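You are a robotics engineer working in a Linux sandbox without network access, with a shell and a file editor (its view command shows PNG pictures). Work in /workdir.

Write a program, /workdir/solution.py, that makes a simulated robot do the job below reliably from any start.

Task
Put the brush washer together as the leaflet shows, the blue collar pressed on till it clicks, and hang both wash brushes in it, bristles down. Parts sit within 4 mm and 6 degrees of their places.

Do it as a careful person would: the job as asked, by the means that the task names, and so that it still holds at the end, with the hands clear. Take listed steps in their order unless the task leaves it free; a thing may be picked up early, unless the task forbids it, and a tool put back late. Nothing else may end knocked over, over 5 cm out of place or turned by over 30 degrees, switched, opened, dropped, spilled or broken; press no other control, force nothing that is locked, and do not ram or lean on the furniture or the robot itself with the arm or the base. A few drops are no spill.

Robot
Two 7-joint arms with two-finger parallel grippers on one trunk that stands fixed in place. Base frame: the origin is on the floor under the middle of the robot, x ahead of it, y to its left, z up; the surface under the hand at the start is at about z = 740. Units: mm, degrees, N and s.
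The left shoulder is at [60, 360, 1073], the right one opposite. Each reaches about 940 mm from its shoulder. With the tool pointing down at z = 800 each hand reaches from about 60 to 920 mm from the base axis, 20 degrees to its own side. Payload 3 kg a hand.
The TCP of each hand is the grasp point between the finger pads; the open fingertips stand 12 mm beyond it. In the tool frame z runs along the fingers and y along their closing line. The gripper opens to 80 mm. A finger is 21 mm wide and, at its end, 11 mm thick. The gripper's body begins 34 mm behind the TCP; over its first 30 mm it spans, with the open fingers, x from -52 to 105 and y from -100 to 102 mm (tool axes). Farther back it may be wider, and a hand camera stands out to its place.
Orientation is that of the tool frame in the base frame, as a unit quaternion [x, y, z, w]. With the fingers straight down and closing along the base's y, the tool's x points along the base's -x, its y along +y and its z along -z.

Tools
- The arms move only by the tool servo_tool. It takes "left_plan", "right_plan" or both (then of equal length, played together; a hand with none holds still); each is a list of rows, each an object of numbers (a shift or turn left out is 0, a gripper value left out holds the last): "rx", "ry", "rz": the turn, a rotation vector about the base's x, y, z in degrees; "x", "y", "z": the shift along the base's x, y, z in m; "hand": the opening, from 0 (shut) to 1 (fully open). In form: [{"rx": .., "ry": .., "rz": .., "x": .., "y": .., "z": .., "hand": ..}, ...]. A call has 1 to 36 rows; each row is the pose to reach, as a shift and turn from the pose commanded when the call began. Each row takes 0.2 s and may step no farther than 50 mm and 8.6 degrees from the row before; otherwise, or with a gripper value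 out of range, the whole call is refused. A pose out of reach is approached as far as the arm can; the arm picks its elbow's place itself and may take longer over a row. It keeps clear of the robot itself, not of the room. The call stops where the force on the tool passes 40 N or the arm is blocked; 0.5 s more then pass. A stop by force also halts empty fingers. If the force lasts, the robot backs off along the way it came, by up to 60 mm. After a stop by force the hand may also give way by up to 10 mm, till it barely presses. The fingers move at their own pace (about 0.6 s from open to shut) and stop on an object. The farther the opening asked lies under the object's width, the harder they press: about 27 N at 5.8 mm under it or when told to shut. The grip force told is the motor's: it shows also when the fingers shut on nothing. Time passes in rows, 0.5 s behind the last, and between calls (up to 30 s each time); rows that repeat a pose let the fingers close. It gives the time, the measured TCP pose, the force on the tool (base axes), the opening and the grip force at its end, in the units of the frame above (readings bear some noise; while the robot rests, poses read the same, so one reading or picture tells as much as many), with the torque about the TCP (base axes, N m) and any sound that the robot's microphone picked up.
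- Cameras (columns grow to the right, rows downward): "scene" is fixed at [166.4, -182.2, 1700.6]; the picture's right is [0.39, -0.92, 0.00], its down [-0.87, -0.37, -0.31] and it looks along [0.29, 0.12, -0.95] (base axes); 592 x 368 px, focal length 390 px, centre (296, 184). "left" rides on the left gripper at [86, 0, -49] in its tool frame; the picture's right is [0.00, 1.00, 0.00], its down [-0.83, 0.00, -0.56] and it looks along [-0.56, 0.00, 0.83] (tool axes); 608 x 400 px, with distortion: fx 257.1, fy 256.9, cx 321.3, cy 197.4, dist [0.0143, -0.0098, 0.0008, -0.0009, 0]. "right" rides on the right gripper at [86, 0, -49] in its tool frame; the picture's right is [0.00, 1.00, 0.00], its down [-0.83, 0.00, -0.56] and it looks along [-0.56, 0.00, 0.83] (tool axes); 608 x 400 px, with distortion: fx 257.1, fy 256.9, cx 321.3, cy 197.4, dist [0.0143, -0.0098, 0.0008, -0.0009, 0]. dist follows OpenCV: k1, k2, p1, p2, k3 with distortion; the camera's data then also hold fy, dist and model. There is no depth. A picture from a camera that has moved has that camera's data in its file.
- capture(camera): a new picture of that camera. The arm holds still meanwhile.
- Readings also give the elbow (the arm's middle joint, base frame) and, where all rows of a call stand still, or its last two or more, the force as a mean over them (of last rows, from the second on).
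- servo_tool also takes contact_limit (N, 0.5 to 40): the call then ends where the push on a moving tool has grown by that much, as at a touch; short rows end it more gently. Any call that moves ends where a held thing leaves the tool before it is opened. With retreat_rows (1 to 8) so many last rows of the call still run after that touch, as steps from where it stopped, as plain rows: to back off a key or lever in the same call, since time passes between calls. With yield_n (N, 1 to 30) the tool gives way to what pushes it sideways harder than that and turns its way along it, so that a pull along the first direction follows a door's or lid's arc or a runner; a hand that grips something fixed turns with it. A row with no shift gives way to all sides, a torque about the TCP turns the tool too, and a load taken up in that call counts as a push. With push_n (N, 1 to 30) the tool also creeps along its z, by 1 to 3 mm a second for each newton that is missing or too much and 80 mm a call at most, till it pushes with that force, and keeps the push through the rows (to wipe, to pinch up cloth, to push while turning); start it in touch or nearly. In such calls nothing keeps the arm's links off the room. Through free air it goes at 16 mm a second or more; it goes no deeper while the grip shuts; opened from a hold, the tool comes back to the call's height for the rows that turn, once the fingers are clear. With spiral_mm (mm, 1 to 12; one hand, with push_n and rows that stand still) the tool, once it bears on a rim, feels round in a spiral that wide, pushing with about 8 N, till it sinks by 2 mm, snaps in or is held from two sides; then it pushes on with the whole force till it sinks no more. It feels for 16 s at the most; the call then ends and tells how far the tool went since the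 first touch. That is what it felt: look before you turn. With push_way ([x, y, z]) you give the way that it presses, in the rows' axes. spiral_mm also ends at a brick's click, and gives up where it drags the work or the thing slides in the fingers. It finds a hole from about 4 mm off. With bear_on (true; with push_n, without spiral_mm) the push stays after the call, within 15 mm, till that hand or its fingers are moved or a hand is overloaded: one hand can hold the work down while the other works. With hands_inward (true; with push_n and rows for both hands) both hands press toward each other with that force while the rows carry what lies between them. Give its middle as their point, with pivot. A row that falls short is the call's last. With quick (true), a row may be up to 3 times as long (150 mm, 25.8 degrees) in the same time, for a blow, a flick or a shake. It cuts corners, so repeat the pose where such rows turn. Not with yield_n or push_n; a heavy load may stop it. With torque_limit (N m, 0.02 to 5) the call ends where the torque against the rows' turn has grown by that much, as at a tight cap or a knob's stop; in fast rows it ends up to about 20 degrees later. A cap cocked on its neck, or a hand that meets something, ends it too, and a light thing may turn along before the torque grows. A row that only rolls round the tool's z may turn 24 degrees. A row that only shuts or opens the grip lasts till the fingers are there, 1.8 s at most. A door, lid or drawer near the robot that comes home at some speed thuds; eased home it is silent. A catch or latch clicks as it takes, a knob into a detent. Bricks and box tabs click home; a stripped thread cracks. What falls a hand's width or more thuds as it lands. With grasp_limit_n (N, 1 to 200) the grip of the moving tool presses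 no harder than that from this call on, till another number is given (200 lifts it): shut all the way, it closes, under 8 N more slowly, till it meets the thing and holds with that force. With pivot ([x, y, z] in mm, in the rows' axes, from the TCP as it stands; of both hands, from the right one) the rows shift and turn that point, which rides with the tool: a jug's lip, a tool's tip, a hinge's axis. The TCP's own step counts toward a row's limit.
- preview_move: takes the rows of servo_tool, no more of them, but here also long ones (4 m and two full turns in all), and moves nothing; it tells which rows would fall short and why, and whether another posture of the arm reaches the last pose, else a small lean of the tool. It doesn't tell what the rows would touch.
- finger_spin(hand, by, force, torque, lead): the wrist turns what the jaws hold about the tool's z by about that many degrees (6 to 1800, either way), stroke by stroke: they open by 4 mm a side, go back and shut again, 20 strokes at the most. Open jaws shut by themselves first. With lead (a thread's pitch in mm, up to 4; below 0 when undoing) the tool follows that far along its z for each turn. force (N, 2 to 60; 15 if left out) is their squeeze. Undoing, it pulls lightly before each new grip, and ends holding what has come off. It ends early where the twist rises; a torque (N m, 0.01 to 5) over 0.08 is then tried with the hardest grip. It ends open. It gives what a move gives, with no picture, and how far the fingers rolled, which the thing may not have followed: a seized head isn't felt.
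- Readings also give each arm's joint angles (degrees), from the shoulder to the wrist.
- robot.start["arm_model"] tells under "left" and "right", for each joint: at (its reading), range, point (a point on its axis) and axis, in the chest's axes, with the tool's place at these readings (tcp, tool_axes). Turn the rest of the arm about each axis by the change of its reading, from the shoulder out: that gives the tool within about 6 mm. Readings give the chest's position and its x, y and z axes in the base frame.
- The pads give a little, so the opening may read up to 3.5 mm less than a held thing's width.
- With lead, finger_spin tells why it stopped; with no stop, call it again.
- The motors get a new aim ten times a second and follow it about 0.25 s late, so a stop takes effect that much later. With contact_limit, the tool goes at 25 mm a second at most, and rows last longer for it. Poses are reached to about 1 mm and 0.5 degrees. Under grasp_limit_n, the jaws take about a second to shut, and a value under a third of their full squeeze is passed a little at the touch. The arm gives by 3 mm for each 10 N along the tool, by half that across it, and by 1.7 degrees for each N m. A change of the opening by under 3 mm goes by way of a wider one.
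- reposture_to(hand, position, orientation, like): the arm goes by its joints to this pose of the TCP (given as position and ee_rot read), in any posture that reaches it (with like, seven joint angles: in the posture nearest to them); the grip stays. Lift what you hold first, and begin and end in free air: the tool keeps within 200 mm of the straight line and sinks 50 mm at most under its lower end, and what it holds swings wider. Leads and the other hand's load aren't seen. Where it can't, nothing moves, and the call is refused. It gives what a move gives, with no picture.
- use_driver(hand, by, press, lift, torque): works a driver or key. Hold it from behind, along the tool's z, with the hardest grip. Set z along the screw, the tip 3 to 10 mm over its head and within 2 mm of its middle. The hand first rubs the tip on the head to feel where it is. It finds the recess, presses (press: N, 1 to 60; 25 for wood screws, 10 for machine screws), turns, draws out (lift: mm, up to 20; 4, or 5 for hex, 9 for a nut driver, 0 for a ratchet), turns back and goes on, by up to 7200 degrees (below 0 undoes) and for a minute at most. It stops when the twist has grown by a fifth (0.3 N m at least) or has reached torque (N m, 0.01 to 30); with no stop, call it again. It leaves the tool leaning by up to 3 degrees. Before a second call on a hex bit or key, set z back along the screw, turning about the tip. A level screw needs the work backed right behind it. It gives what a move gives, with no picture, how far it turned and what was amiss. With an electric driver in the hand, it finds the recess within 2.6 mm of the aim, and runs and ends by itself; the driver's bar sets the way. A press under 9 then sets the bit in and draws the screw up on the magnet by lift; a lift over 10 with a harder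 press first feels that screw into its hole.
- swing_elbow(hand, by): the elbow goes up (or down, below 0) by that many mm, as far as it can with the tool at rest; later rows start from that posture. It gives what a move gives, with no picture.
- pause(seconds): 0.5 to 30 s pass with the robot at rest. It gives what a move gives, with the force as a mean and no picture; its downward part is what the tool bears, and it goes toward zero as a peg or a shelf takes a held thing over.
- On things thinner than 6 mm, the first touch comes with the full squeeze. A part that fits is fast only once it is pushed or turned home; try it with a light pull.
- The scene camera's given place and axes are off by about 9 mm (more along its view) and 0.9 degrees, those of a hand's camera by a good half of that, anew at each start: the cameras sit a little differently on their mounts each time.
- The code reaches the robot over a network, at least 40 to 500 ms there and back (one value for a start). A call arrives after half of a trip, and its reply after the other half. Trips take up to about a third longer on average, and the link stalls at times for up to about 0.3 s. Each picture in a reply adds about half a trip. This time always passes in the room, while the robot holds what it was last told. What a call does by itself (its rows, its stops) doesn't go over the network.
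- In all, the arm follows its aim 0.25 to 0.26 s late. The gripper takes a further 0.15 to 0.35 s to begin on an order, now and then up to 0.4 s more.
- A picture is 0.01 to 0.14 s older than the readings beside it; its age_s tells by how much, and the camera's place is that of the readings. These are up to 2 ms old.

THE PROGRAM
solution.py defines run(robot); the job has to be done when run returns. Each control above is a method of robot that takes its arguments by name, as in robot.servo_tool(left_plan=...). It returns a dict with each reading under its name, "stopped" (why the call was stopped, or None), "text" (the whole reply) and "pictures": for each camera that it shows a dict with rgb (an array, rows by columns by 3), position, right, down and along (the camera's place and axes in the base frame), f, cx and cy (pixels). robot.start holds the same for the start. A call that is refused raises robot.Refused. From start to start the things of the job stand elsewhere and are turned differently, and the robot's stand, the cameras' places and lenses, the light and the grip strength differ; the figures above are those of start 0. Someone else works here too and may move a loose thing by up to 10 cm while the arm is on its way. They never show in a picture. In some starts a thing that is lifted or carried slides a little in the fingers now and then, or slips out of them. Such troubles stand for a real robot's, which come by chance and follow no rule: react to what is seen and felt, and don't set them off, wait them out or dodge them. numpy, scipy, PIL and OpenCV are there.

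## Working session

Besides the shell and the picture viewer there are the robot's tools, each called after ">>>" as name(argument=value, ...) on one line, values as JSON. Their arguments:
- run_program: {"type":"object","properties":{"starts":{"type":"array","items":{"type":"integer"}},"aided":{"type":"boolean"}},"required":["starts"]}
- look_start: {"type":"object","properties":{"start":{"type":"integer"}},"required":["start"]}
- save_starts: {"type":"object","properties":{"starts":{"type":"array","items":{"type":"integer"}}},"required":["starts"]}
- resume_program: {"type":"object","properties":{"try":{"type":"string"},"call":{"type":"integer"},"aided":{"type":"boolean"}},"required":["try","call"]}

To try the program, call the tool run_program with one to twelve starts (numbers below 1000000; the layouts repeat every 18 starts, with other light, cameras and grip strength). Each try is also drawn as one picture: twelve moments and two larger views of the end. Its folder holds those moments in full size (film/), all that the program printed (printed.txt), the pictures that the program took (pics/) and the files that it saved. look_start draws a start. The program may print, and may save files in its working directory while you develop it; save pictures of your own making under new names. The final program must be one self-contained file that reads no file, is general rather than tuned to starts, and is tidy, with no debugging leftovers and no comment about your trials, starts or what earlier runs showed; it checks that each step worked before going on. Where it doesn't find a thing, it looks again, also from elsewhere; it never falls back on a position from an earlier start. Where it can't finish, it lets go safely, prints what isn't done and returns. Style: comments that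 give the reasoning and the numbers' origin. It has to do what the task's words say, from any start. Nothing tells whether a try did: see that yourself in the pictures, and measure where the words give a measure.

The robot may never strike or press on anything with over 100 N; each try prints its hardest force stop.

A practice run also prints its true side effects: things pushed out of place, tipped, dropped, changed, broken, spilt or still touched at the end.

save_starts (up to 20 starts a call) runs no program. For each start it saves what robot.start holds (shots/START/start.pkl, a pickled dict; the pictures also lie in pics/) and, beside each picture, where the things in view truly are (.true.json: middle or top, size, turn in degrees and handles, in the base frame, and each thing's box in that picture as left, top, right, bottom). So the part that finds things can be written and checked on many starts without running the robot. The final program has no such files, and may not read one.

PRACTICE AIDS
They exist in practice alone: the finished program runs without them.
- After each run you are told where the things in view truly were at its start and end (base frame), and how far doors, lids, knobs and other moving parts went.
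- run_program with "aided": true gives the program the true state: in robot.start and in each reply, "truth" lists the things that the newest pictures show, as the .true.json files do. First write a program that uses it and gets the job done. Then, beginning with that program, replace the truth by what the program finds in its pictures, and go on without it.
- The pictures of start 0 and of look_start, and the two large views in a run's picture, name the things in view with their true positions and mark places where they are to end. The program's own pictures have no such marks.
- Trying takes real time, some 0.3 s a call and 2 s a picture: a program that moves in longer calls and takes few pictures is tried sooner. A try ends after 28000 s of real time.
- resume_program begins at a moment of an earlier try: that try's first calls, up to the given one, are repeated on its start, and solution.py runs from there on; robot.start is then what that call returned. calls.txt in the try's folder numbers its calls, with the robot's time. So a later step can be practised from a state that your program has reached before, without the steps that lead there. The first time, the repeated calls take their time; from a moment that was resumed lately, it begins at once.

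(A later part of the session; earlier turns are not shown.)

```bash
cd /workdir; cat src/h_job.py
```

```text
# ------------------------------------------------- keeping track of the things

class Eyes:
    """Finds the things with the hand cameras and keeps their poses up to date."""

    def __init__(self, robot):
        self.room = Room()
        self.things, self.doubted = self.room.things, self.room.doubted
        self.arms = left, right = Arm(robot, 'left', self.room), Arm(robot, 'right', self.room)
        left.other, right.other = right, left
        self.surveyed = False
        self.fitted = []        # the parts that are in their places

    def unfit(self, name):
        """Notes that a part may have left its place, and with it what it bears."""
        self.doubted.add(name)
        self.fitted.remove(name)
        for borne in [part for part in self.fitted if BEARER[part] == name]:
            self.unfit(borne)

    def others(self, name):
        return [thing for thing in self.things.values() if thing.name != name]

    def gaze(self, arm, target, toward, dip, distance):
        """A picture of a point from about this side, or from as near to that as the arm can get."""
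        options = list(itertools.product((0, 20, -20, 45, -45, 80, -80), (0, 12, -12), (0, 50, 110)))
        goals = [viewpoint(target, toward + a, dip + b, distance + c) for a, b, c in options]
        costs = [abs(a) / 15 + abs(b) / 10 + c / 60 for a, b, c in options]
        if apart(arm.other.T, goals[0])[0] < 420:
            arm.make_room()
        arm.go(goals, costs, margin=30, opening=80)
        return arm.look()

    def look_round(self, spot, sides):
        """Pictures of a spot from several sides, each a bearing, a dip and a distance, by an empty hand."""
        arm = min((arm for arm in self.arms if not arm.load), key=lambda arm: -arm.side * spot[1])
        views = []
        for side in sides:
            try:
                views.append(self.gaze(arm, spot, *side))
            except NoWay:
                continue
        return views

    def survey(self):
        """Finds board, leaflet and pot, calibrates both hand cameras on them, and then finds the parts."""
        self.things.clear()
        views, level = [], TABLE + BOARD_THICK
        for x, out, z in ((430, 200, 1080), (380, 260, 1120), (520, 170, 1130)):
            for arm in sorted(self.arms, key=lambda arm: arm.side * arm.T[1, 3]):
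                arm.go([shift(x, 30 + arm.side * out, z) @ DOWN], opening=80)
                views.append(arm.look())

            def best(name, area, floor):        # uncalibrated cameras disagree, so each view is searched alone
                return max((find(name, [view], [], area, [floor], count=2) for view in views), key=lambda r: r[1])

            board, board_score = best('board', ((330, -280), (820, 320)), level)
            if board_score > 0.5:
                middle = board.middle[:2]
                leaflet, leaflet_score = best('leaflet', (middle + (160, -220), middle + (340, 220)), TABLE)
                pot, pot_score = best('pot', (middle - (200, 280), middle + (200, 280)), level)
                if min(leaflet_score, pot_score) > 0.45:
                    break
        else:
            raise Setback('the board, the leaflet or the pot is not to be seen')
        pot, board = (lying(thing.name, shift(0, 0, level - thing.T[2, 3]) @ thing.T) for thing in (pot, board))
        self.things.update(pot=pot, board=board, leaflet=leaflet)
        # A mount's error shows only as the hand turns, so the pot is viewed from well apart and at several slants.
        close, above = [], []
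        for arm in self.arms:
            for toward, dip in ((-80, 35), (0, 40), (70, 65)):
                close.append(self.gaze(arm, pot.middle, arm.side * toward, dip, 230))
            above.append(self.gaze(arm, apply(board.T, (10, 170 * arm.side, 0)), 0, 80, 340))
        views = close + views[-2:] + above
        score = calibrate(pot, board, views)
        print('calibrated %.2f' % score, [offset(np.eye(4), a.mount.T) for a in self.arms], pot.T[:3, 3], board.T[:3, 3]) # DEV
        if score < 0.45:
            raise Setback('the pictures of the pot disagree')
        board.T = shift(0, 0, pot.T[2, 3] - board.T[2, 3]) @ board.T        # its rounded rim makes it seem lower
        self.things['leaflet'] = lying('leaflet', leaflet.T)
        refine(self.things['leaflet'], views, [pot], (8, 6, 4, 3, 2, 1.5))
        bench = board.middle[:2] - (230, 480), board.middle[:2] + (300, 480)
        for name in ('collar', 'hanger', 'yellow', 'green', 'sieve', 'post'):      # the plain ones last, by elimination
            if not self.spot(name, views, bench):
                self.doubted.add(name)
        self.surveyed = True

    def spot(self, name, views, area, closer=True):
        """Seeks a loose part in the pictures, and notes it if it is there. A doubtful find gets a closer look."""
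        level = self.things['board'].T[2, 3]
        floors = [level, level - BOARD_THICK] + [level + 8] * (name in ('post', 'yellow', 'green'))     # on its rests
        # Many rims resemble the post, so more places are tried for it, and it must rest on something there.
        strict = {'count': 8, 'possible': self.room.bears} if name == 'post' else {}
        thing, score = find(name, views, self.others(name), area, floors, **strict)
        print('   spot', name, '%.2f' % score, thing and (thing.middle, thing.T[:3, 2])) # DEV
        if closer and 0.3 < score < 0.6:
            views = self.look_round(thing.middle, ((-75, 50, 230), (75, 50, 230), (0, 85, 230))) or views
            return self.spot(name, views, (thing.middle[:2] - 60, thing.middle[:2] + 60), closer=False)
        if score > 0.5:
            self.things[name] = thing
        return score > 0.5

    def move_washer(self, T):
        """Gives the pot this pose, and takes what is in it along."""
        step, self.things['pot'].T = T @ inv(self.things['pot'].T), T
        for name in self.fitted:
            self.things[name].T = step @ self.things[name].T

    def see_washer(self, views, slack=3):
        """Fits the pot anew, and tells how well it is borne out. A view from the side is vague about distance, so
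        unless the pot has plainly moved, what was known of it counts too and the views are brought into line with it."""
        parts, moved, kept = self.room.parts(), self.standing_pot(slack), self.standing_pot(0.5)

        def forget_noise():
            for view in views:
                view.noise.T = view.noise.guess

        forget_noise()
        fit([moved], views, parts, cameras=0)
        moved_score = support(moved, views, parts)
        fit([kept], views, parts, (3, 2, 1.5, 1.5))
        pot, score = kept, support(kept, views, parts)
        if moved_score > score + 0.03:
            pot, score = moved, moved_score
            forget_noise()
        if score > 0.4 or slack > 3:
            self.move_washer(pot.T)
        return score

    def standing_pot(self, slack):
        """The pot to be fitted: it may slide and turn on the board, but neither rise nor tip."""
        return Thing('pot', self.things['pot'].T, (slack, slack, 0.01, 0.001, 0.001, slack))

    def spot_washer(self, views, area):
        """Seeks the pot, with what is in it, in the pictures."""
        before = self.things['pot'].T
        loose = [thing for thing in self.others('pot') if thing.name not in self.fitted]
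        found = []
        for T in [before] + Chart('pot', views, loose, area).scan('pot', LIES['pot'][0], [before[2, 3]], 8):
            self.move_washer(T)
            self.see_washer(views, 10)
            found.append((self.see_washer(views), self.things['pot'].T))
        score, T = max(found, key=lambda row: row[0])
        print('   spot washer %.2f' % score, T[:3, 3]) # DEV
        self.move_washer(T if score > 0.5 else before)
        return score > 0.5

    def view_washer(self):
        """Pictures of the washer from above and from sides where the post stands clear, with the pot fitted to them."""
        pot = self.things['pot'].T
        sides = sorted(bearing(pot[:3, :3] @ heading(off)) for off in (60, -60, 120, -120))
        sides = [(toward, 32, 280) for toward in sides if abs(toward) < 115] + [(0, 60, 280)]
        views = self.look_round(apply(pot, (0, 0, 90)), sides)
        if not views or self.see_washer(views) < 0.4:
            self.doubted.add('pot')
            raise Setback('the pot is not where it was')
        return views

    def spot_on_washer(self, name, views):
        """Seeks a part in its place or caught above it, upright or askew, and notes it if it is there."""
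        home, depth = seat(name, self.things, self.things[name].T), HANDLING[name].depth
        mouth = shift(home[:3, 3] + depth * Z)
        tips = [np.eye(4)] + [turn(heading(way), tip) for tip in (7, 16) for way in range(0, 360, 60)]
        trials = [mouth @ tip @ inv(mouth) @ shift(0, 0, up) @ home for tip in tips for up in np.arange(0, depth + 6, 8)]
        part = Thing(name, home, (8, 8, depth, 15, 15, 15))
        score = polish(part, views, self.room.parts(), trials, 0.6)
        print('   on washer', name, '%.2f' % score, offset(home, part.T)) # DEV
        if score > 0.45:
            self.things[name] = part
        return score > 0.45

    def seek(self, name):
        """Looks for a thing that is not where it was thought to be: round there first, then all over the bench."""
        board, last = self.things['board'].T, self.things.get(name)
        if last and name != 'pot':
            if norm((last.middle - self.things['pot'].middle)[:2]) < 90 and BEARER[name] in ('pot', *self.fitted):
                self.things[name] = Thing(name, seat(name, self.things, last.T))
                views = self.view_washer()
                if self.in_place(name, views) or self.spot_on_washer(name, views):
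                    self.doubted.discard(name)
                    return
            del self.things[name]
        spots = [np.r_[last.middle[:2], TABLE + 20]] if last else []
        spots += [apply(board, (x, y, 0)) for x, y in ((0, 0), (-60, 230), (-60, -230), (150, 230), (150, -230))]
        for spot in spots:
            views = self.look_round(spot, ((-50, 55, 330), (50, 55, 330), (0, 80, 330)))
            area = spot[:2] - 260, spot[:2] + 260
            if views and (self.spot_washer(views, area) if name == 'pot' else self.spot(name, views, area)):
                self.doubted.discard(name)
                return
        raise Setback(f'the {name} is not to be found')

    def still_there(self, thing, view):
        """Fits a part in a new close view, and tells whether it lies where it did."""
        before = thing.T
        thing.expect((2, 2, 0.7, 1.5, 1.5, 2), shift(thing.middle))
        fit([thing], [view], self.others(thing.name), cameras=0)
        score = support(thing, [view], self.others(thing.name))     # seen end on, paint looks pale, so only edges count
        moved = np.linalg.norm(apply(thing.T, SKIN[thing.name]) - apply(before, SKIN[thing.name]), axis=1).max()
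        print('   there', thing.name, '%.2f moved %.1f' % (score, moved), offset(before, thing.T)) # DEV
        return score > 0.4 and moved < 5

    def see_held(self, arm):
        """Measures, with both cameras, how the part lies in the fingers and where its place is."""
        name, views = arm.load, [arm.look(), arm.other.look()]
        # The pads fix a part sideways; between them it may slide and swivel.
        part = self.things[name] = Thing(name, arm.T @ squared(arm.hold), (4, 0.5, 4, 0.5, 8, 0.5), arm.T)
        everything = self.room.parts()
        slides = [(0, 0, 0, 0, swivel, 0) for swivel in (6, 13, 21, 30)]
        slides += [(x, 0, z, 0, 0, 0) for far in (5, 10, 16) for x, z in ((far, 0), (0, far), (far, far), (far, -far))]
        score = polish(part, views, everything, jostled(part, arm.T, slides), 0.6)
        pot_score = self.see_washer(views)
        if pot_score < 0.4:
            self.doubted.add('pot')
            raise Setback('the pot is not where it was')
        if score < 0.4:
            raise Setback(f'the {name} is not to be made out in the fingers')
        pot, bearer = self.standing_pot(0.5), Thing(BEARER[name], self.things[BEARER[name]].T, PLAY)
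        fit([part, pot] + [bearer] * (bearer.name != 'pot'), views, everything, (3, 2, 1.5, 1.5))
        self.move_washer(pot.T)
        if bearer.name != 'pot':
            if support(bearer, views, everything) < 0.35:
                self.unfit(bearer.name)
                raise Setback(f'the {bearer.name} is not in its place')
            self.things[bearer.name] = bearer
        print('   held', name, 'score %.2f pot %.2f' % (score, pot_score), 'slid', offset(arm.T, part.T @ inv(arm.hold)), 'off', offset(seat(name, self.things, part.T), part.T), np.array([support(t, [v], everything) for t in (part, bearer) for v in views])) # DEV
        arm.hold = inv(arm.T) @ part.T

    def seated(self, name):
        """Whether a part, as last seen, sits in its place. The task allows 4 mm and 6 degrees."""
        T = inv(self.things['pot'].T) @ self.things[name].T
        print('   seated', name, apply(T, MIDDLE[name]) - MIDDLE[name] - PLACE[name], 'tilt %.1f' % angle(T[:3, 2], Z)) # DEV
        return norm(apply(T, MIDDLE[name]) - MIDDLE[name] - PLACE[name]) < 3.8 and angle(T[:3, 2], Z) < 5.5

    def in_place(self, name, views):
        """Whether the pictures show a part in its place. Its joint leaves it little play, save upward."""
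        start = seat(name, self.things, self.things[name].T)
        side, tip = {'sieve': (1.5, 1), 'post': (0.2, 0.4)}.get(name, (0.5, 1.2))
        part = Thing(name, start, (side, side, 2, tip, tip, tip), start @ shift(0, 0, HANDLING[name].depth))
        score = refine(part, views, self.room.parts(), (4, 3, 2, 1.5, 1.5))
        print('   in place', name, '%.2f' % score) # DEV
        if score > 0.42:
            self.things[name] = part
        return score > 0.42 and self.seated(name)


# -------------------------------------------------------------------- the job

class Job(Eyes):
    TRIES = 8       # setbacks on one step before it is given up

    def __init__(self, robot):
        super().__init__(robot)
        self.failed_grips = []
        self.setbacks = Counter()
        self.checked = False

    # -- picking

    def pick(self, name):
        """Takes a part so that it can go into the washer. If it lies too awkwardly, it is first laid down elsewhere."""
        for detours in range(3):
            thing, (depth, _, fall) = self.things[name], HANDLING[name]
            plan = plan_pick(self.room, self.arms, thing, seats(name, self.things), depth, fall, self.failed_grips)
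            if plan is None or (plan[0] > 11 and not detours):      # the usual plans cost 2 to 8
                detour = plan_pick(self.room, self.arms, thing, free_spots(self.room, thing), 10, 6, self.failed_grips)
                if detour:
                    self.lay_down(self.take(thing, *detour[1:]))
                    self.seek(name)
                    continue
            if plan is None:
                break
            return self.take(thing, *plan[1:])
        self.doubted.add(name)
        raise Setback(f'no grip on the {name} leads to its place')

    def take(self, thing, arm, lie, grip):
        name, thing.T = thing.name, lie
        tool = lie @ grip.tool
        # Till the part is in the hand, any setback means that it is sought anew and this grip is thought less of.
        self.doubted.add(name)
        self.failed_grips.append((arm, tool))
        arm.make_room()
        far = np.array(stand_offs(self.room, name, tool, grip.width))
        arm.go([[withdrawn(tool, d), tool, shift(0, 0, 60) @ tool] for d in far], far / 25, 10, opening_for(grip.width))
        # It is looked at from close by, and again between the fingers, as someone may have moved it meanwhile.
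        for _ in range(2):
            if not self.still_there(thing, arm.look()):
                raise Setback(f'the {name} is not where it was')
            tool = thing.T @ grip.tool
            # A fingertip that grazes the bench in the last 3 mm is near enough.
            if max(apart(arm.T, tool)) > 1.5 and arm.line(tool, contact_limit=6) and max(apart(arm.T, tool)) > 3:
                raise Setback(f'the hand touched something on its way to the {name}')
        arm.grip(0)
        print('   gap', arm.gap, 'miss', offset(tool, arm.T), arm.force) # DEV
        if not max(THINNEST, grip.width - 4.5) < arm.gap < grip.width + 3:      # the pads give by up to 3.5 mm
            raise Setback(f'the fingers did not close on the {name} as they should')
        self.doubted.discard(name)
        self.failed_grips.pop()
        arm.load, arm.width = name, grip.width
        arm.hold = grip.hold if grip.width < PINCH else squared(inv(arm.T) @ thing.T)
        gripped, tools = arm.T, [shift(0, 0, up) @ arm.T for up in range(60, 200, 20)]
        free = self.room.clearance(carried(part_balls(name, arm.hold), tools), skip=[name]) > 12
        if arm.line(tools[free.argmax()], contact_limit=10):
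            arm.line(gripped, contact_limit=5)
            self.failed_grips.append((arm, tool))
            self.let_go(arm)
            raise Setback(f'the {name} is caught on something')
        return arm

    def let_go(self, arm):
        """Opens the fingers a little and draws them back. Where the part then lies remains to be seen."""
        self.doubted.add(arm.load)
        self.things[arm.load].T, arm.load = arm.T @ arm.hold, None
        arm.grip(min(80, arm.width + 12))
        arm.line(withdrawn(arm.T, 50), contact_limit=10)

    def lay_down(self, arm):
        """Puts the held part on a free spot of the board."""
        thing = self.things[arm.load]
        thing.T = arm.T @ arm.hold
        ways, tight = landings(self.room, arm.load, arm.hold, arm.width, free_spots(self.room, thing, arm.T), 10, 6)
        arm.make_room()
        lowest = ways[arm.go(ways, tight, margin=8), 1]
        arm.line(shift(0, 0, -1) @ lowest, contact_limit=4)
        self.let_go(arm)

    # -- placing

    def post_watcher(self, arm, place):
        """Sends the other hand to look from the side at where the part goes in."""
        name = arm.load
        mouth = place[:3, 3] + HANDLING[name].depth * Z
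        points = mouth + np.array([(0, 0, 0), (0, 0, 10), (0, 0, -15), (0, 0, 25), (0, 0, 50)])
        links = arm.chain.balls(arm.q)[0]
        blockers = np.vstack([carried(hand_balls(arm.gap), [arm.T, shift(0, 0, -30) @ arm.T]).reshape(-1, 4), links])
        if name == 'post':      # the pot may stand in front of its socket
            blockers = np.vstack([blockers, [(*apply(self.things['pot'].T, (0, 0, z)), 46) for z in (30, 50)]])
        poses, costs = watch_poses(mouth, points, blockers, np.cross(arm.T[:3, 1], Z))
        # The working hand will go lower yet, and then back; the watcher must stay clear of all that.
        seated = place @ inv(arm.hold)
        swept = carried(hand_balls(80), [arm.T, between(arm.T, seated, 0.5), seated, withdrawn(seated, 55)]).reshape(-1, 4)
        swept = np.vstack([swept[::2], links])
        order = np.argsort(costs)
        poses, costs = np.array(poses)[order], costs[order]
        costs[spacing(carried(hand_balls(80)[::2], poses), swept) < APART + 10 * min(self.setbacks[name], 4)] = np.inf
        try:
            i = arm.other.go(poses, costs, opening=80)
            print('   watcher cost %.1f' % costs[i], (poses[i] @ MOUNT)[:3, 3] - mouth, 'jaw', arm.T[:3, 1], arm.other.q) # DEV
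            return True # DEV
        except NoWay:       # the working hand's own camera has to do
            arm.other.park()

    def aim(self, arm, height):
        """The tool's pose for the part to be so high over its place."""
        return shift(0, 0, height) @ seat(arm.load, self.things, arm.T @ arm.hold) @ inv(arm.hold)

    def height(self, arm):
        return apply(arm.T @ arm.hold, (0, 0, 0))[2] - seat(arm.load, self.things, arm.T @ arm.hold)[2, 3]

    def tell(self, arm, what): # DEV
        print('  ', what, 'h %.1f' % self.height(arm), 'off', offset(self.aim(arm, self.height(arm)) @ arm.hold, arm.T @ arm.hold), 'F', arm.force, 'tq', arm.torque, 'gap', arm.gap, _extra(arm)) # DEV

    def bring(self, arm):
        """Carries the part over its place and measures it there. Tells how far short of its place the hand must stop."""
        name, (depth, _, fall) = arm.load, HANDLING[arm.load]
        for _ in range(3):
            places, planned = seats(name, self.things), arm.hold
            ways, tight = landings(self.room, name, arm.hold, arm.width, places, depth, fall)
            arm.make_room()
            i = arm.go(ways, tight, margin=6)
            self.post_watcher(arm, places[i])
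            self.see_held(arm)
            # If it has slid in the fingers, the hand may no longer fit where it was planned to go.
            way, tight = landings(self.room, name, arm.hold, arm.width,
                                  np.array([seat(name, self.things, arm.T @ arm.hold)]), depth, fall)
            if np.isfinite(tight[0]) and apart(planned, arm.hold)[1] < 10:
                return way[0, 1, 2, 3] - self.aim(arm, 0)[2, 3]
        raise NoWay(f'the {name} does not keep its place in the fingers')

    def align(self, arm):
        """Brings the part to just above where it goes in, correcting by sight."""
        depth = HANDLING[arm.load].depth
        arm.line(self.aim(arm, depth + 7), contact_limit=6)
        for _ in range(3):
            self.see_held(arm)
            goal = self.aim(arm, depth + 3)
            far = norm((goal @ arm.hold - arm.T @ arm.hold)[:2, 3])
            arm.line(goal, contact_limit=6)
            if far < 0.8:       # the arm does not land more exactly than that
                break
        self.tell(arm, 'hover') # DEV

    def insert(self, arm, short):
        """Lowers the part into its place and presses it home, till the cameras show it there."""
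        name, (depth, press, _) = arm.load, HANDLING[arm.load]
        on_rim = max(depth * 5 / 8, depth - 12)     # a part that stops higher than this has missed its hole
        for attempt in range(4):
            self.align(arm)
            arm.line(self.aim(arm, short or -3), contact_limit=5)
            self.tell(arm, 'lowered') # DEV
            if self.height(arm) > on_rim:
                if not attempt:
                    continue
                arm.play([arm.T] * 3, push_n=10, push_way=[0, 0, -1], spiral_mm=2.5 + attempt)
                self.tell(arm, 'spiral') # DEV
                arm.play([shift(0, 0, up) @ arm.T for up in (3, 5, 5)])     # takes back the push
                arm.play(paced([arm.T, shift(0, 0, short - 3 - self.height(arm)) @ arm.T], 10), contact_limit=5)
                self.tell(arm, 'after spiral') # DEV
            unlatched = name == 'collar' and not self.room.latched
            if press and self.height(arm) < on_rim and (self.height(arm) > 1 or unlatched):
                arm.press(press, max(0, self.height(arm)))
                self.tell(arm, 'pressed') # DEV
            if press:       # pressing may have pushed it up between the pads
                self.see_held(arm)
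            if norm((self.aim(arm, 0) @ arm.hold - arm.T @ arm.hold)[:2, 3]) < 4:       # else it went down beside the hole
                if name == 'collar':        # pressed right down it has latched, even if the click was missed
                    self.room.latched |= self.height(arm) < 1
                if self.room.latched if name == 'collar' else self.height(arm) < short + 3.5:
                    return
            arm.line(shift(0, 0, depth + 5 - self.height(arm)) @ arm.T, contact_limit=10)
        raise Setback(f'the {name} does not go in')

    def install(self, name):
        """Fits one part, from wherever it is."""
        if name in self.doubted:
            self.seek(name)
            if self.seated(name):       # it was there already, or has fallen into its place
                self.fitted.append(name)
                return
        for arm in self.arms:
            if arm.load not in (None, name):
                self.lay_down(arm)
        arm = next((arm for arm in self.arms if arm.load), None) or self.pick(name)
        try:
            short = self.bring(arm)
        except NoWay:       # not with this grip
            self.lay_down(arm)
            raise
        _checkpoint(self) # DEV
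        self.insert(arm, short if short > 1 else 0)
        self.let_go(arm)
        views = [arm.look(), arm.other.look()]
        self.see_washer(views)
        if not self.in_place(name, views):
            raise Setback(f'the {name} is not seen in its place')
        self.doubted.discard(name)
        self.fitted.append(name)
        self.failed_grips.clear()

    def click(self):
        """Presses on a collar that lies in its place but is out of its catch, with shut fingertips on its rim."""
        if not self.in_place('collar', self.view_washer()):
            self.unfit('collar')
            raise Setback('the collar is not in its place')
        pot = self.things['pot'].T
        arm = sorted(self.arms, key=lambda arm: -arm.side * pot[1, 3])[self.setbacks['click'] % 2]
        arm.make_room()
        arm.grip(0)
        spots = np.array(list(itertools.product(range(0, 360, 30), (0, 15, 30), (0, 90, 180, 270))))
        # The fingertips start 8 mm over the flange, and the hand may lean outward to clear the hanger.
        tools = np.array([pot @ turn(Z, side) @ shift(44, 0, COLLAR_SEAT + 20) @ turn(Y, lean) @ turn(Z, spin)
                          @ withdrawn(DOWN, 12) for side, lean, spin in spots])
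        ways = np.stack([withdrawn(tools, 40), tools, shift(0, 0, -8) @ tools], 1)
        free = self.room.clearance(carried(hand_balls(0), ways.reshape(-1, 4, 4)), skip=['collar']).reshape(-1, 3).min(1)
        cost = np.where(free > 4, spots[:, 1] / 15, np.inf)
        for _ in range(2):
            i = arm.go(ways, cost, margin=8)
            arm.line(tools[i], contact_limit=5)
            arm.press(HANDLING['collar'].press / 2, 8)
            arm.line(ways[i, 0], contact_limit=10)
            if self.room.latched:
                return
            cost += 5 * np.cos(np.radians(spots[:, 0] - spots[i, 0]))
        self.room.latched = True        # pressed down on both sides it has latched, even if the click was missed

    def last_look(self):
        """Checks the whole washer once more."""
        for arm in self.arms:
            arm.make_room()
        views = self.view_washer()
        amiss = [name for name in ORDER[1:] if not self.in_place(name, views)]      # the collar shuts the sieve in
        for name in amiss[::-1]:
            self.unfit(name)
        if amiss:
            raise Setback(f'not seen in place: {", ".join(amiss)}')
        self.checked = True

    # -- going on after a setback

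    def back_off(self):
        """Takes the hands out from among the things, the way they came in."""
        for arm in self.arms:
            if arm.load:
                near = norm((self.aim(arm, 0) - arm.T)[:2, 3]) < 30
                rise = HANDLING[arm.load].depth + 35 - self.height(arm) if near else 25 - arm.clearance(arm.q)[0]
                if rise > 5:
                    arm.line(shift(0, 0, rise) @ arm.T, contact_limit=15)
                continue
            if THINNEST < arm.gap < 70 and arm.squeeze > 5:
                arm.grip(min(80, arm.gap + 14))
            if self.room.clearance(carried(arm.tool_balls(), [arm.T]))[0] < 25:
                arm.line(withdrawn(arm.T, 55), contact_limit=15)

    def undone(self):
        """The steps that are left, in their order."""
        return (['survey'] * (not self.surveyed) + ['click'] * ('collar' in self.fitted and not self.room.latched)
                + [name for name in ORDER if name not in self.fitted] + ['last look'] * (not self.checked))

    def do(self):
        """Takes the next step till none is left, or till one has failed too often."""
        stumbled = False
        while (steps := self.undone()) and self.setbacks[steps[0]] < self.TRIES:
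            step = steps[0]
            try:
                if stumbled:
                    self.back_off()
                _checkpoint(self) # DEV
                if step == 'survey':
                    self.survey()
                    continue
                if 'pot' in self.doubted:
                    self.seek('pot')
                {'click': self.click, 'last look': self.last_look}.get(step, functools.partial(self.install, step))()
                stumbled = False
            except Setback as setback:
                print(f'{step}: {setback}')
                _setback(self) # DEV
                self.setbacks[step] += 1
                stumbled = True

    def leave(self):
        """Puts down what is still held and takes both hands clear, as far as that can be done."""
        for action in (self.back_off, *(functools.partial(self.clear_hand, arm) for arm in 2 * self.arms)):
            try:
                action()
            except Setback as setback:
                print(setback)

    def clear_hand(self, arm):
        if arm.load:
            try:
                self.lay_down(arm)
            except NoWay:       # then it goes straight down, till it rests on whatever is there
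                arm.line(shift(0, 0, TABLE - part_balls(arm.load, arm.T @ arm.hold)[:, 2].min()) @ arm.T, contact_limit=4)
                self.let_go(arm)
        arm.park()


def run(robot):
    job = Job(robot)
    _restore(job) # DEV
    try:
        job.do()
    finally:
        job.leave()
    undone = job.undone()
    print(f'Not done: {", ".join(undone)}.' if undone else 'The brush washer is put together, with both brushes in it.')
```

```bash
cd /workdir; cat src/a_geom.py src/b_parts.py
```

```text
import functools
import itertools
import math
import re
from collections import Counter, namedtuple

import cv2
import numpy as np
from scipy.linalg import block_diag
from scipy.spatial.distance import cdist
from scipy.spatial.transform import Rotation

# ------------------------------------------------------------------ geometry
# Lengths are in mm, angles in degrees. A pose is a 4 x 4 matrix.

X, Y, Z = np.eye(3)


def unit(v):
    v = np.asarray(v, float)
    return v / (np.linalg.norm(v, axis=-1, keepdims=True) + 1e-12)


def pose(R=None, p=(0, 0, 0)):
    T = np.eye(4)
    T[:3, :3] = np.eye(3) if R is None else R
    T[:3, 3] = p
    return T


def shift(*p):
    return pose(None, np.ravel(p))


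def turn(axis, degrees):
    return pose(Rotation.from_rotvec(unit(axis) * degrees, degrees=True).as_matrix())


def inv(T):
    return pose(T[:3, :3].T, -T[:3, :3].T @ T[:3, 3])


def apply(T, P):
    return np.asarray(P, float) @ T[:3, :3].T + T[:3, 3]


def frame(z, x, p=(0, 0, 0)):
    """The pose with this z axis and its x axis as near to x as can be."""
    z = unit(z)
    y = unit(np.cross(z, x))
    return pose(np.column_stack([np.cross(y, z), y, z]), p)


def rotvec(R):
    return Rotation.from_matrix(R[:3, :3]).as_rotvec(degrees=True)


def angle(a, b):
    return float(np.degrees(np.arccos(np.clip(unit(a) @ unit(b), -1, 1))))


def heading(degrees):
    return np.array([np.cos(np.radians(degrees)), np.sin(np.radians(degrees)), 0])


def bearing(v):
    return float(np.degrees(np.arctan2(v[1], v[0])))


def norm(v):
    return float(np.linalg.norm(v))


# ---------------------------------------------------------------- the solids
# A solid tells where a camera should see its edges (points, tangents and which
# of them face the eye) and where rays first meet it.

class Box:
    """A block from corner lo to corner hi, its edges rounded by `radius`."""

    def __init__(self, lo, hi, radius=0.0, step=4.0, creases=True, foot=True):
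        self.lo, self.hi = np.array(lo, float), np.array(hi, float)
        self.radius, self.creases = radius, creases
        mid, half = (self.lo + self.hi) / 2, (self.hi - self.lo) / 2
        rows = []
        for a in range(3):
            t, b, c = np.eye(3)[[a, (a + 1) % 3, (a + 2) % 3]]
            for s in spaced(2 * half[a], step):
                for n1 in (b, -b):
                    for n2 in (c, -c):
                        if foot or (n1 + n2)[2] >= 0:
                            rows.append([mid + t * half * (2 * s - 1) + (n1 + n2) * (half - radius), t, n1, n2])
        self.core, self.tangent, self.n1, self.n2 = np.array(rows).transpose(1, 0, 2)

    def edges(self, eye):
        sight = eye - self.core
        a, b = (sight * self.n1).sum(1), (sight * self.n2).sum(1)
        outline = (a > 0) != (b > 0)
        # On a rounded edge the outline lies where the surface is square to the sight line.
        out = np.where(outline[:, None], np.abs(b)[:, None] * self.n1 + np.abs(a)[:, None] * self.n2,
                       self.n1 + self.n2)
        return self.core + self.radius * unit(out), self.tangent, outline | (self.creases & (a > 0))

    def first_hit(self, eye, rays):
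        with np.errstate(divide='ignore', invalid='ignore'):
            a, b = (self.lo + 0.6 * self.radius - eye) / rays, (self.hi - 0.6 * self.radius - eye) / rays
        near, far = np.minimum(a, b).max(1), np.maximum(a, b).min(1)
        return np.where((near < far) & (near > 0), near, np.inf)

    def distance(self, P):
        d = np.maximum(self.lo - P, P - self.hi)
        return np.linalg.norm(np.maximum(d, 0), axis=1) + np.minimum(d.max(1), 0)


class Lathe:
    """A turned body round the z axis through `at`. The profile's (r, z) corners run
    counter-clockwise; those listed in `rings` show as lines even inside the outline."""

    def __init__(self, profile, rings=(), at=(0, 0, 0), step=4.0):
        self.profile, self.at = np.array(profile, float), np.array(at, float)
        d = np.roll(self.profile, -1, 0) - self.profile
        normal = unit(np.column_stack([d[:, 1], -d[:, 0]]))
        sides, circles = [], []
        for i, (r, z) in enumerate(self.profile):
            if normal[i, 0] > 1e-6:
                sides += [[r + s * d[i, 0], z + s * d[i, 1], *normal[i], sign]
                          for s in spaced(norm(d[i]), step) for sign in (1, -1)]
            if r > 0:
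                circles += [[r, z, *normal[i - 1], *normal[i], 2 * np.pi * s, i in rings]
                            for s in spaced(2 * np.pi * r, min(step, r / 3))]
        self.sides, self.circles = np.reshape(sides, (-1, 5)).T, np.array(circles, float).T

    def edges(self, eye):
        eye = eye - self.at
        far, toward = np.hypot(eye[0], eye[1]) + 1e-9, np.arctan2(eye[1], eye[0])
        r, z, nr, nz, sign = self.sides
        cosine = (r - nz * (eye[2] - z) / nr) / far
        a = toward + sign * np.arccos(np.clip(cosine, -1, 1))
        P = np.column_stack([r * np.cos(a), r * np.sin(a), z])
        T = np.column_stack([-nz * np.cos(a), -nz * np.sin(a), nr])
        r, z, nr1, nz1, nr2, nz2, a, ring = self.circles
        radial, up = far * np.cos(a - toward) - r, eye[2] - z
        front1, front2 = nr1 * radial + nz1 * up > 0, nr2 * radial + nz2 * up > 0
        return (np.vstack([P, np.column_stack([r * np.cos(a), r * np.sin(a), z])]) + self.at,
                np.vstack([T, np.column_stack([-np.sin(a), np.cos(a), 0 * a])]),
                np.r_[np.abs(cosine) < 0.97, (front1 != front2) | (front1 & (ring > 0))])

    def first_hit(self, eye, rays):
        eye = eye - self.at
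        best = np.full(len(rays), np.inf)
        flat2, mixed, eye2 = (rays[:, :2] ** 2).sum(1), rays[:, :2] @ eye[:2], eye[:2] @ eye[:2]
        with np.errstate(divide='ignore', invalid='ignore'):
            for (r0, z0), (r1, z1) in zip(self.profile, np.roll(self.profile, -1, 0)):
                if abs(z1 - z0) < 1e-6:
                    t = (z0 - eye[2]) / rays[:, 2]
                    r2 = flat2 * t * t + 2 * mixed * t + eye2
                    best = np.where((t > 0) & (t < best) & ((r2 - r0 * r0) * (r2 - r1 * r1) < 0), t, best)
                elif r0 + r1 > 0:
                    slope = (r1 - r0) / (z1 - z0)
                    k0, k1 = r0 + slope * (eye[2] - z0), slope * rays[:, 2]
                    a, b, c = flat2 - k1 * k1, mixed - k0 * k1, eye2 - k0 * k0
                    root = np.sqrt(b * b - a * c)
                    for t in ((-b - root) / a, (-b + root) / a):
                        z = eye[2] + t * rays[:, 2]
                        best = np.where((t > 0) & (t < best) & ((z - z0) * (z - z1) < 0), t, best)
        return best

    def distance(self, P):
        P = P - self.at
        Q = np.column_stack([np.hypot(P[:, 0], P[:, 1]), P[:, 2]])[:, None] - self.profile
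        d = np.roll(self.profile, -1, 0) - self.profile
        along = np.clip((Q * d).sum(2) / (d * d).sum(1), 0, 1)
        gap = np.linalg.norm(Q - along[..., None] * d, axis=2).min(1)
        share = Q[..., 1] / (d[:, 1] + 1e-12)
        inside = ((share >= 0) & (share < 1) & (share * d[:, 0] > Q[..., 0])).sum(1) % 2
        return np.where(inside, -gap, gap)


class Line:
    """A closed line on a surface, such as the mouth of a hole; it hides nothing."""

    def __init__(self, corners, normal=Z, step=4.0):
        corners = np.array(corners, float)
        rows = [[a + s * (b - a), unit(b - a)] for a, b in zip(corners, np.roll(corners, -1, 0))
                for s in spaced(norm(b - a), step)]
        (self.points, self.tangent), self.normal = np.array(rows).transpose(1, 0, 2), normal

    def edges(self, eye):
        return self.points, self.tangent, unit(eye - self.points) @ self.normal > 0.2

    def first_hit(self, eye, rays):
        return np.full(len(rays), np.inf)

    def distance(self, P):
        return np.full(len(P), np.inf)


def spaced(length, step):
    """Where to sample an edge, as fractions of it; corners are left out as they blur."""
    count = max(1, int(length / step))
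    return (np.arange(count) + 1) / (count + 1)


def circle(x, y, z, r, count=20):
    r = r / np.cos(np.pi / count)       # the sides' middles then lie on the circle
    return [np.array([x, y, z]) + r * heading(a) for a in np.arange(count) * 360 / count]


def square(x, y, z, side):
    return [(x + a * side / 2, y + b * side / 2, z) for a, b in ((1, 1), (-1, 1), (-1, -1), (1, -1))]


# ----------------------------------------------------------------- the parts
# All sizes were measured by fitting these shapes to close pictures from several sides.

ORDER = ('sieve', 'collar', 'post', 'hanger', 'yellow', 'green')       # the leaflet's steps 2 to 6
BEARER = {'sieve': 'pot', 'collar': 'pot', 'post': 'pot', 'hanger': 'post', 'yellow': 'hanger', 'green': 'hanger'}
PLAY = (0.7, 0.7, 0.5, 0.8, 0.8, 1.5)       # how far post and hanger may shift and turn in their joints

BOARD_THICK, BOARD_RIM = 10.7, np.array([(165, 240, 0), (-165, 240, 0), (-165, -240, 0), (165, -240, 0)])
PLATE_TOP, POT_FLOOR, POT_RIM = 7.5, 11.5, 76.3
COLLAR_SEAT = POT_RIM - 8
SOCKET_X, SOCKET_FLOOR, SOCKET_TOP = 61.0, 13.5, 47.5
POST_LENGTH = 131.0
BAR_THICK, CAP_TOP, CAP_DEPTH = 11.8, 25.6, 22.0
HOLE_X = {'yellow': -44.0, 'green': -78.0}      # the leaflet hangs the yellow brush next to the post
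SHOULDER = 99.3                                 # from a brush's tip to the step that it hangs by
HANGER_SEAT = SOCKET_FLOOR + POST_LENGTH - CAP_DEPTH
PLACE = {'sieve': (0, 0, POT_FLOOR), 'collar': (0, 0, COLLAR_SEAT), 'post': (SOCKET_X, 0, SOCKET_FLOOR),
         'hanger': (SOCKET_X, 0, HANGER_SEAT),
         **{name: (SOCKET_X + x, 0, HANGER_SEAT + BAR_THICK - SHOULDER) for name, x in HOLE_X.items()}}
THINNEST = 0.6                                  # fingers shut on nothing read up to 0.3

BRUSH = [Lathe([(0, 0), (2.4, 7), (3.5, 14), (3.7, 27.3), (4.3, 59.4), (4.3, SHOULDER), (7, SHOULDER), (7, 131.5),
                (4.55, 135.5), (4.25, 160), (2.7, 186.7), (0, 188.7)], rings=(3, 4, 6), step=2.5)]

# Each part's z axis points up as it will sit in the washer.
SHAPES = {
    # Origin under the pot's middle, x toward the socket. The plate's lower edges drown in its shadow.
    'pot': [Box((-55, -55, 0), (78, 55, PLATE_TOP), 1.3, creases=False, foot=False),
            Lathe([(0, PLATE_TOP), (44, PLATE_TOP), (44, POT_RIM - 0.6), (43.4, POT_RIM), (41.4, POT_RIM),
                   (40.8, POT_RIM - 0.6), (40.8, POT_FLOOR), (0, POT_FLOOR)], rings=(5,)),
            Box((SOCKET_X - 9.3, -9.3, PLATE_TOP), (SOCKET_X + 9.3, 9.3, SOCKET_TOP), step=2.5, foot=False),
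            Line(square(SOCKET_X, 0, SOCKET_TOP, 10.55), step=2)],
    # Origin between its feet, which hide under the disc.
    'sieve': [Lathe([(0, 10.3), (38.5, 10.3), (38.5, 12.5), (2.5, 12.5), (2.5, 65), (5.3, 65), (6.3, 66), (6.3, 83),
                     (4.3, 85), (0, 85)], rings=(2,), step=2.5)],
    'collar': [Lathe([(44.5, 0), (47.8, 0), (47.8, 10.6), (46.8, 11.6), (29.5, 11.6), (29.5, 25.2), (26.3, 25.2),
                      (26.3, 8), (44.5, 8)], rings=(5, 6), step=3)],
    'post': [Box((-5, -5, 0), (5, 5, POST_LENGTH), 0.3, step=2.5)],
    # Origin in the mouth of the square hole under the cap, the arm along -x.
    'hanger': [Box((-90, -12, 0), (9.3, 12, BAR_THICK), step=3),
               Box((-9.2, -9.2, BAR_THICK), (9.2, 9.2, CAP_TOP), step=2.5, foot=False)]
    + [Line(circle(x, 0, BAR_THICK, 5.05)) for x in HOLE_X.values()],
    'yellow': BRUSH,
    'green': BRUSH,
    # Origin in the middle of its top, x across it and away from the robot. The block hides what lies behind it.
    'board': [Line(BOARD_RIM, step=10), Box((-165, -240, -BOARD_THICK), (165, 240, -2), step=1000, creases=False, foot=False)],
    # Origin under the middle of its lower edge, x away from the robot; the sheet leans back by 30 degrees.
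    'leaflet': [Line([(0, -210, 5), (0, 210, 5), (150.5, 210, 265), (150.5, -210, 265)], (-0.87, 0, 0.5), step=10)],
}


def skin(solids):
    """Points all over a shape, about 8 mm apart."""
    points = np.vstack([solid.edges(900 * side)[0] for solid in solids for side in (X, Y)])
    return points[np.unique(np.round(points / 8), axis=0, return_index=True)[1]]


SKIN = {name: skin(solids) for name, solids in SHAPES.items()}
SKIN['sieve'] = np.vstack([SKIN['sieve'], circle(0, 0, 0, 30, 12)])        # its feet
BOUNDS = {name: Box(points.min(0) - 5, points.max(0) + 5, step=1000) for name, points in SKIN.items()}
MIDDLE = {'pot': (0, 0, 38), 'sieve': (0, 0, 12), 'collar': (0, 0, 12), 'post': (0, 0, POST_LENGTH / 2),
          'hanger': (-40, 0, 6), 'yellow': (0, 0, 110), 'green': (0, 0, 110), 'board': (0, 0, 0), 'leaflet': (0, 0, 0)}
```

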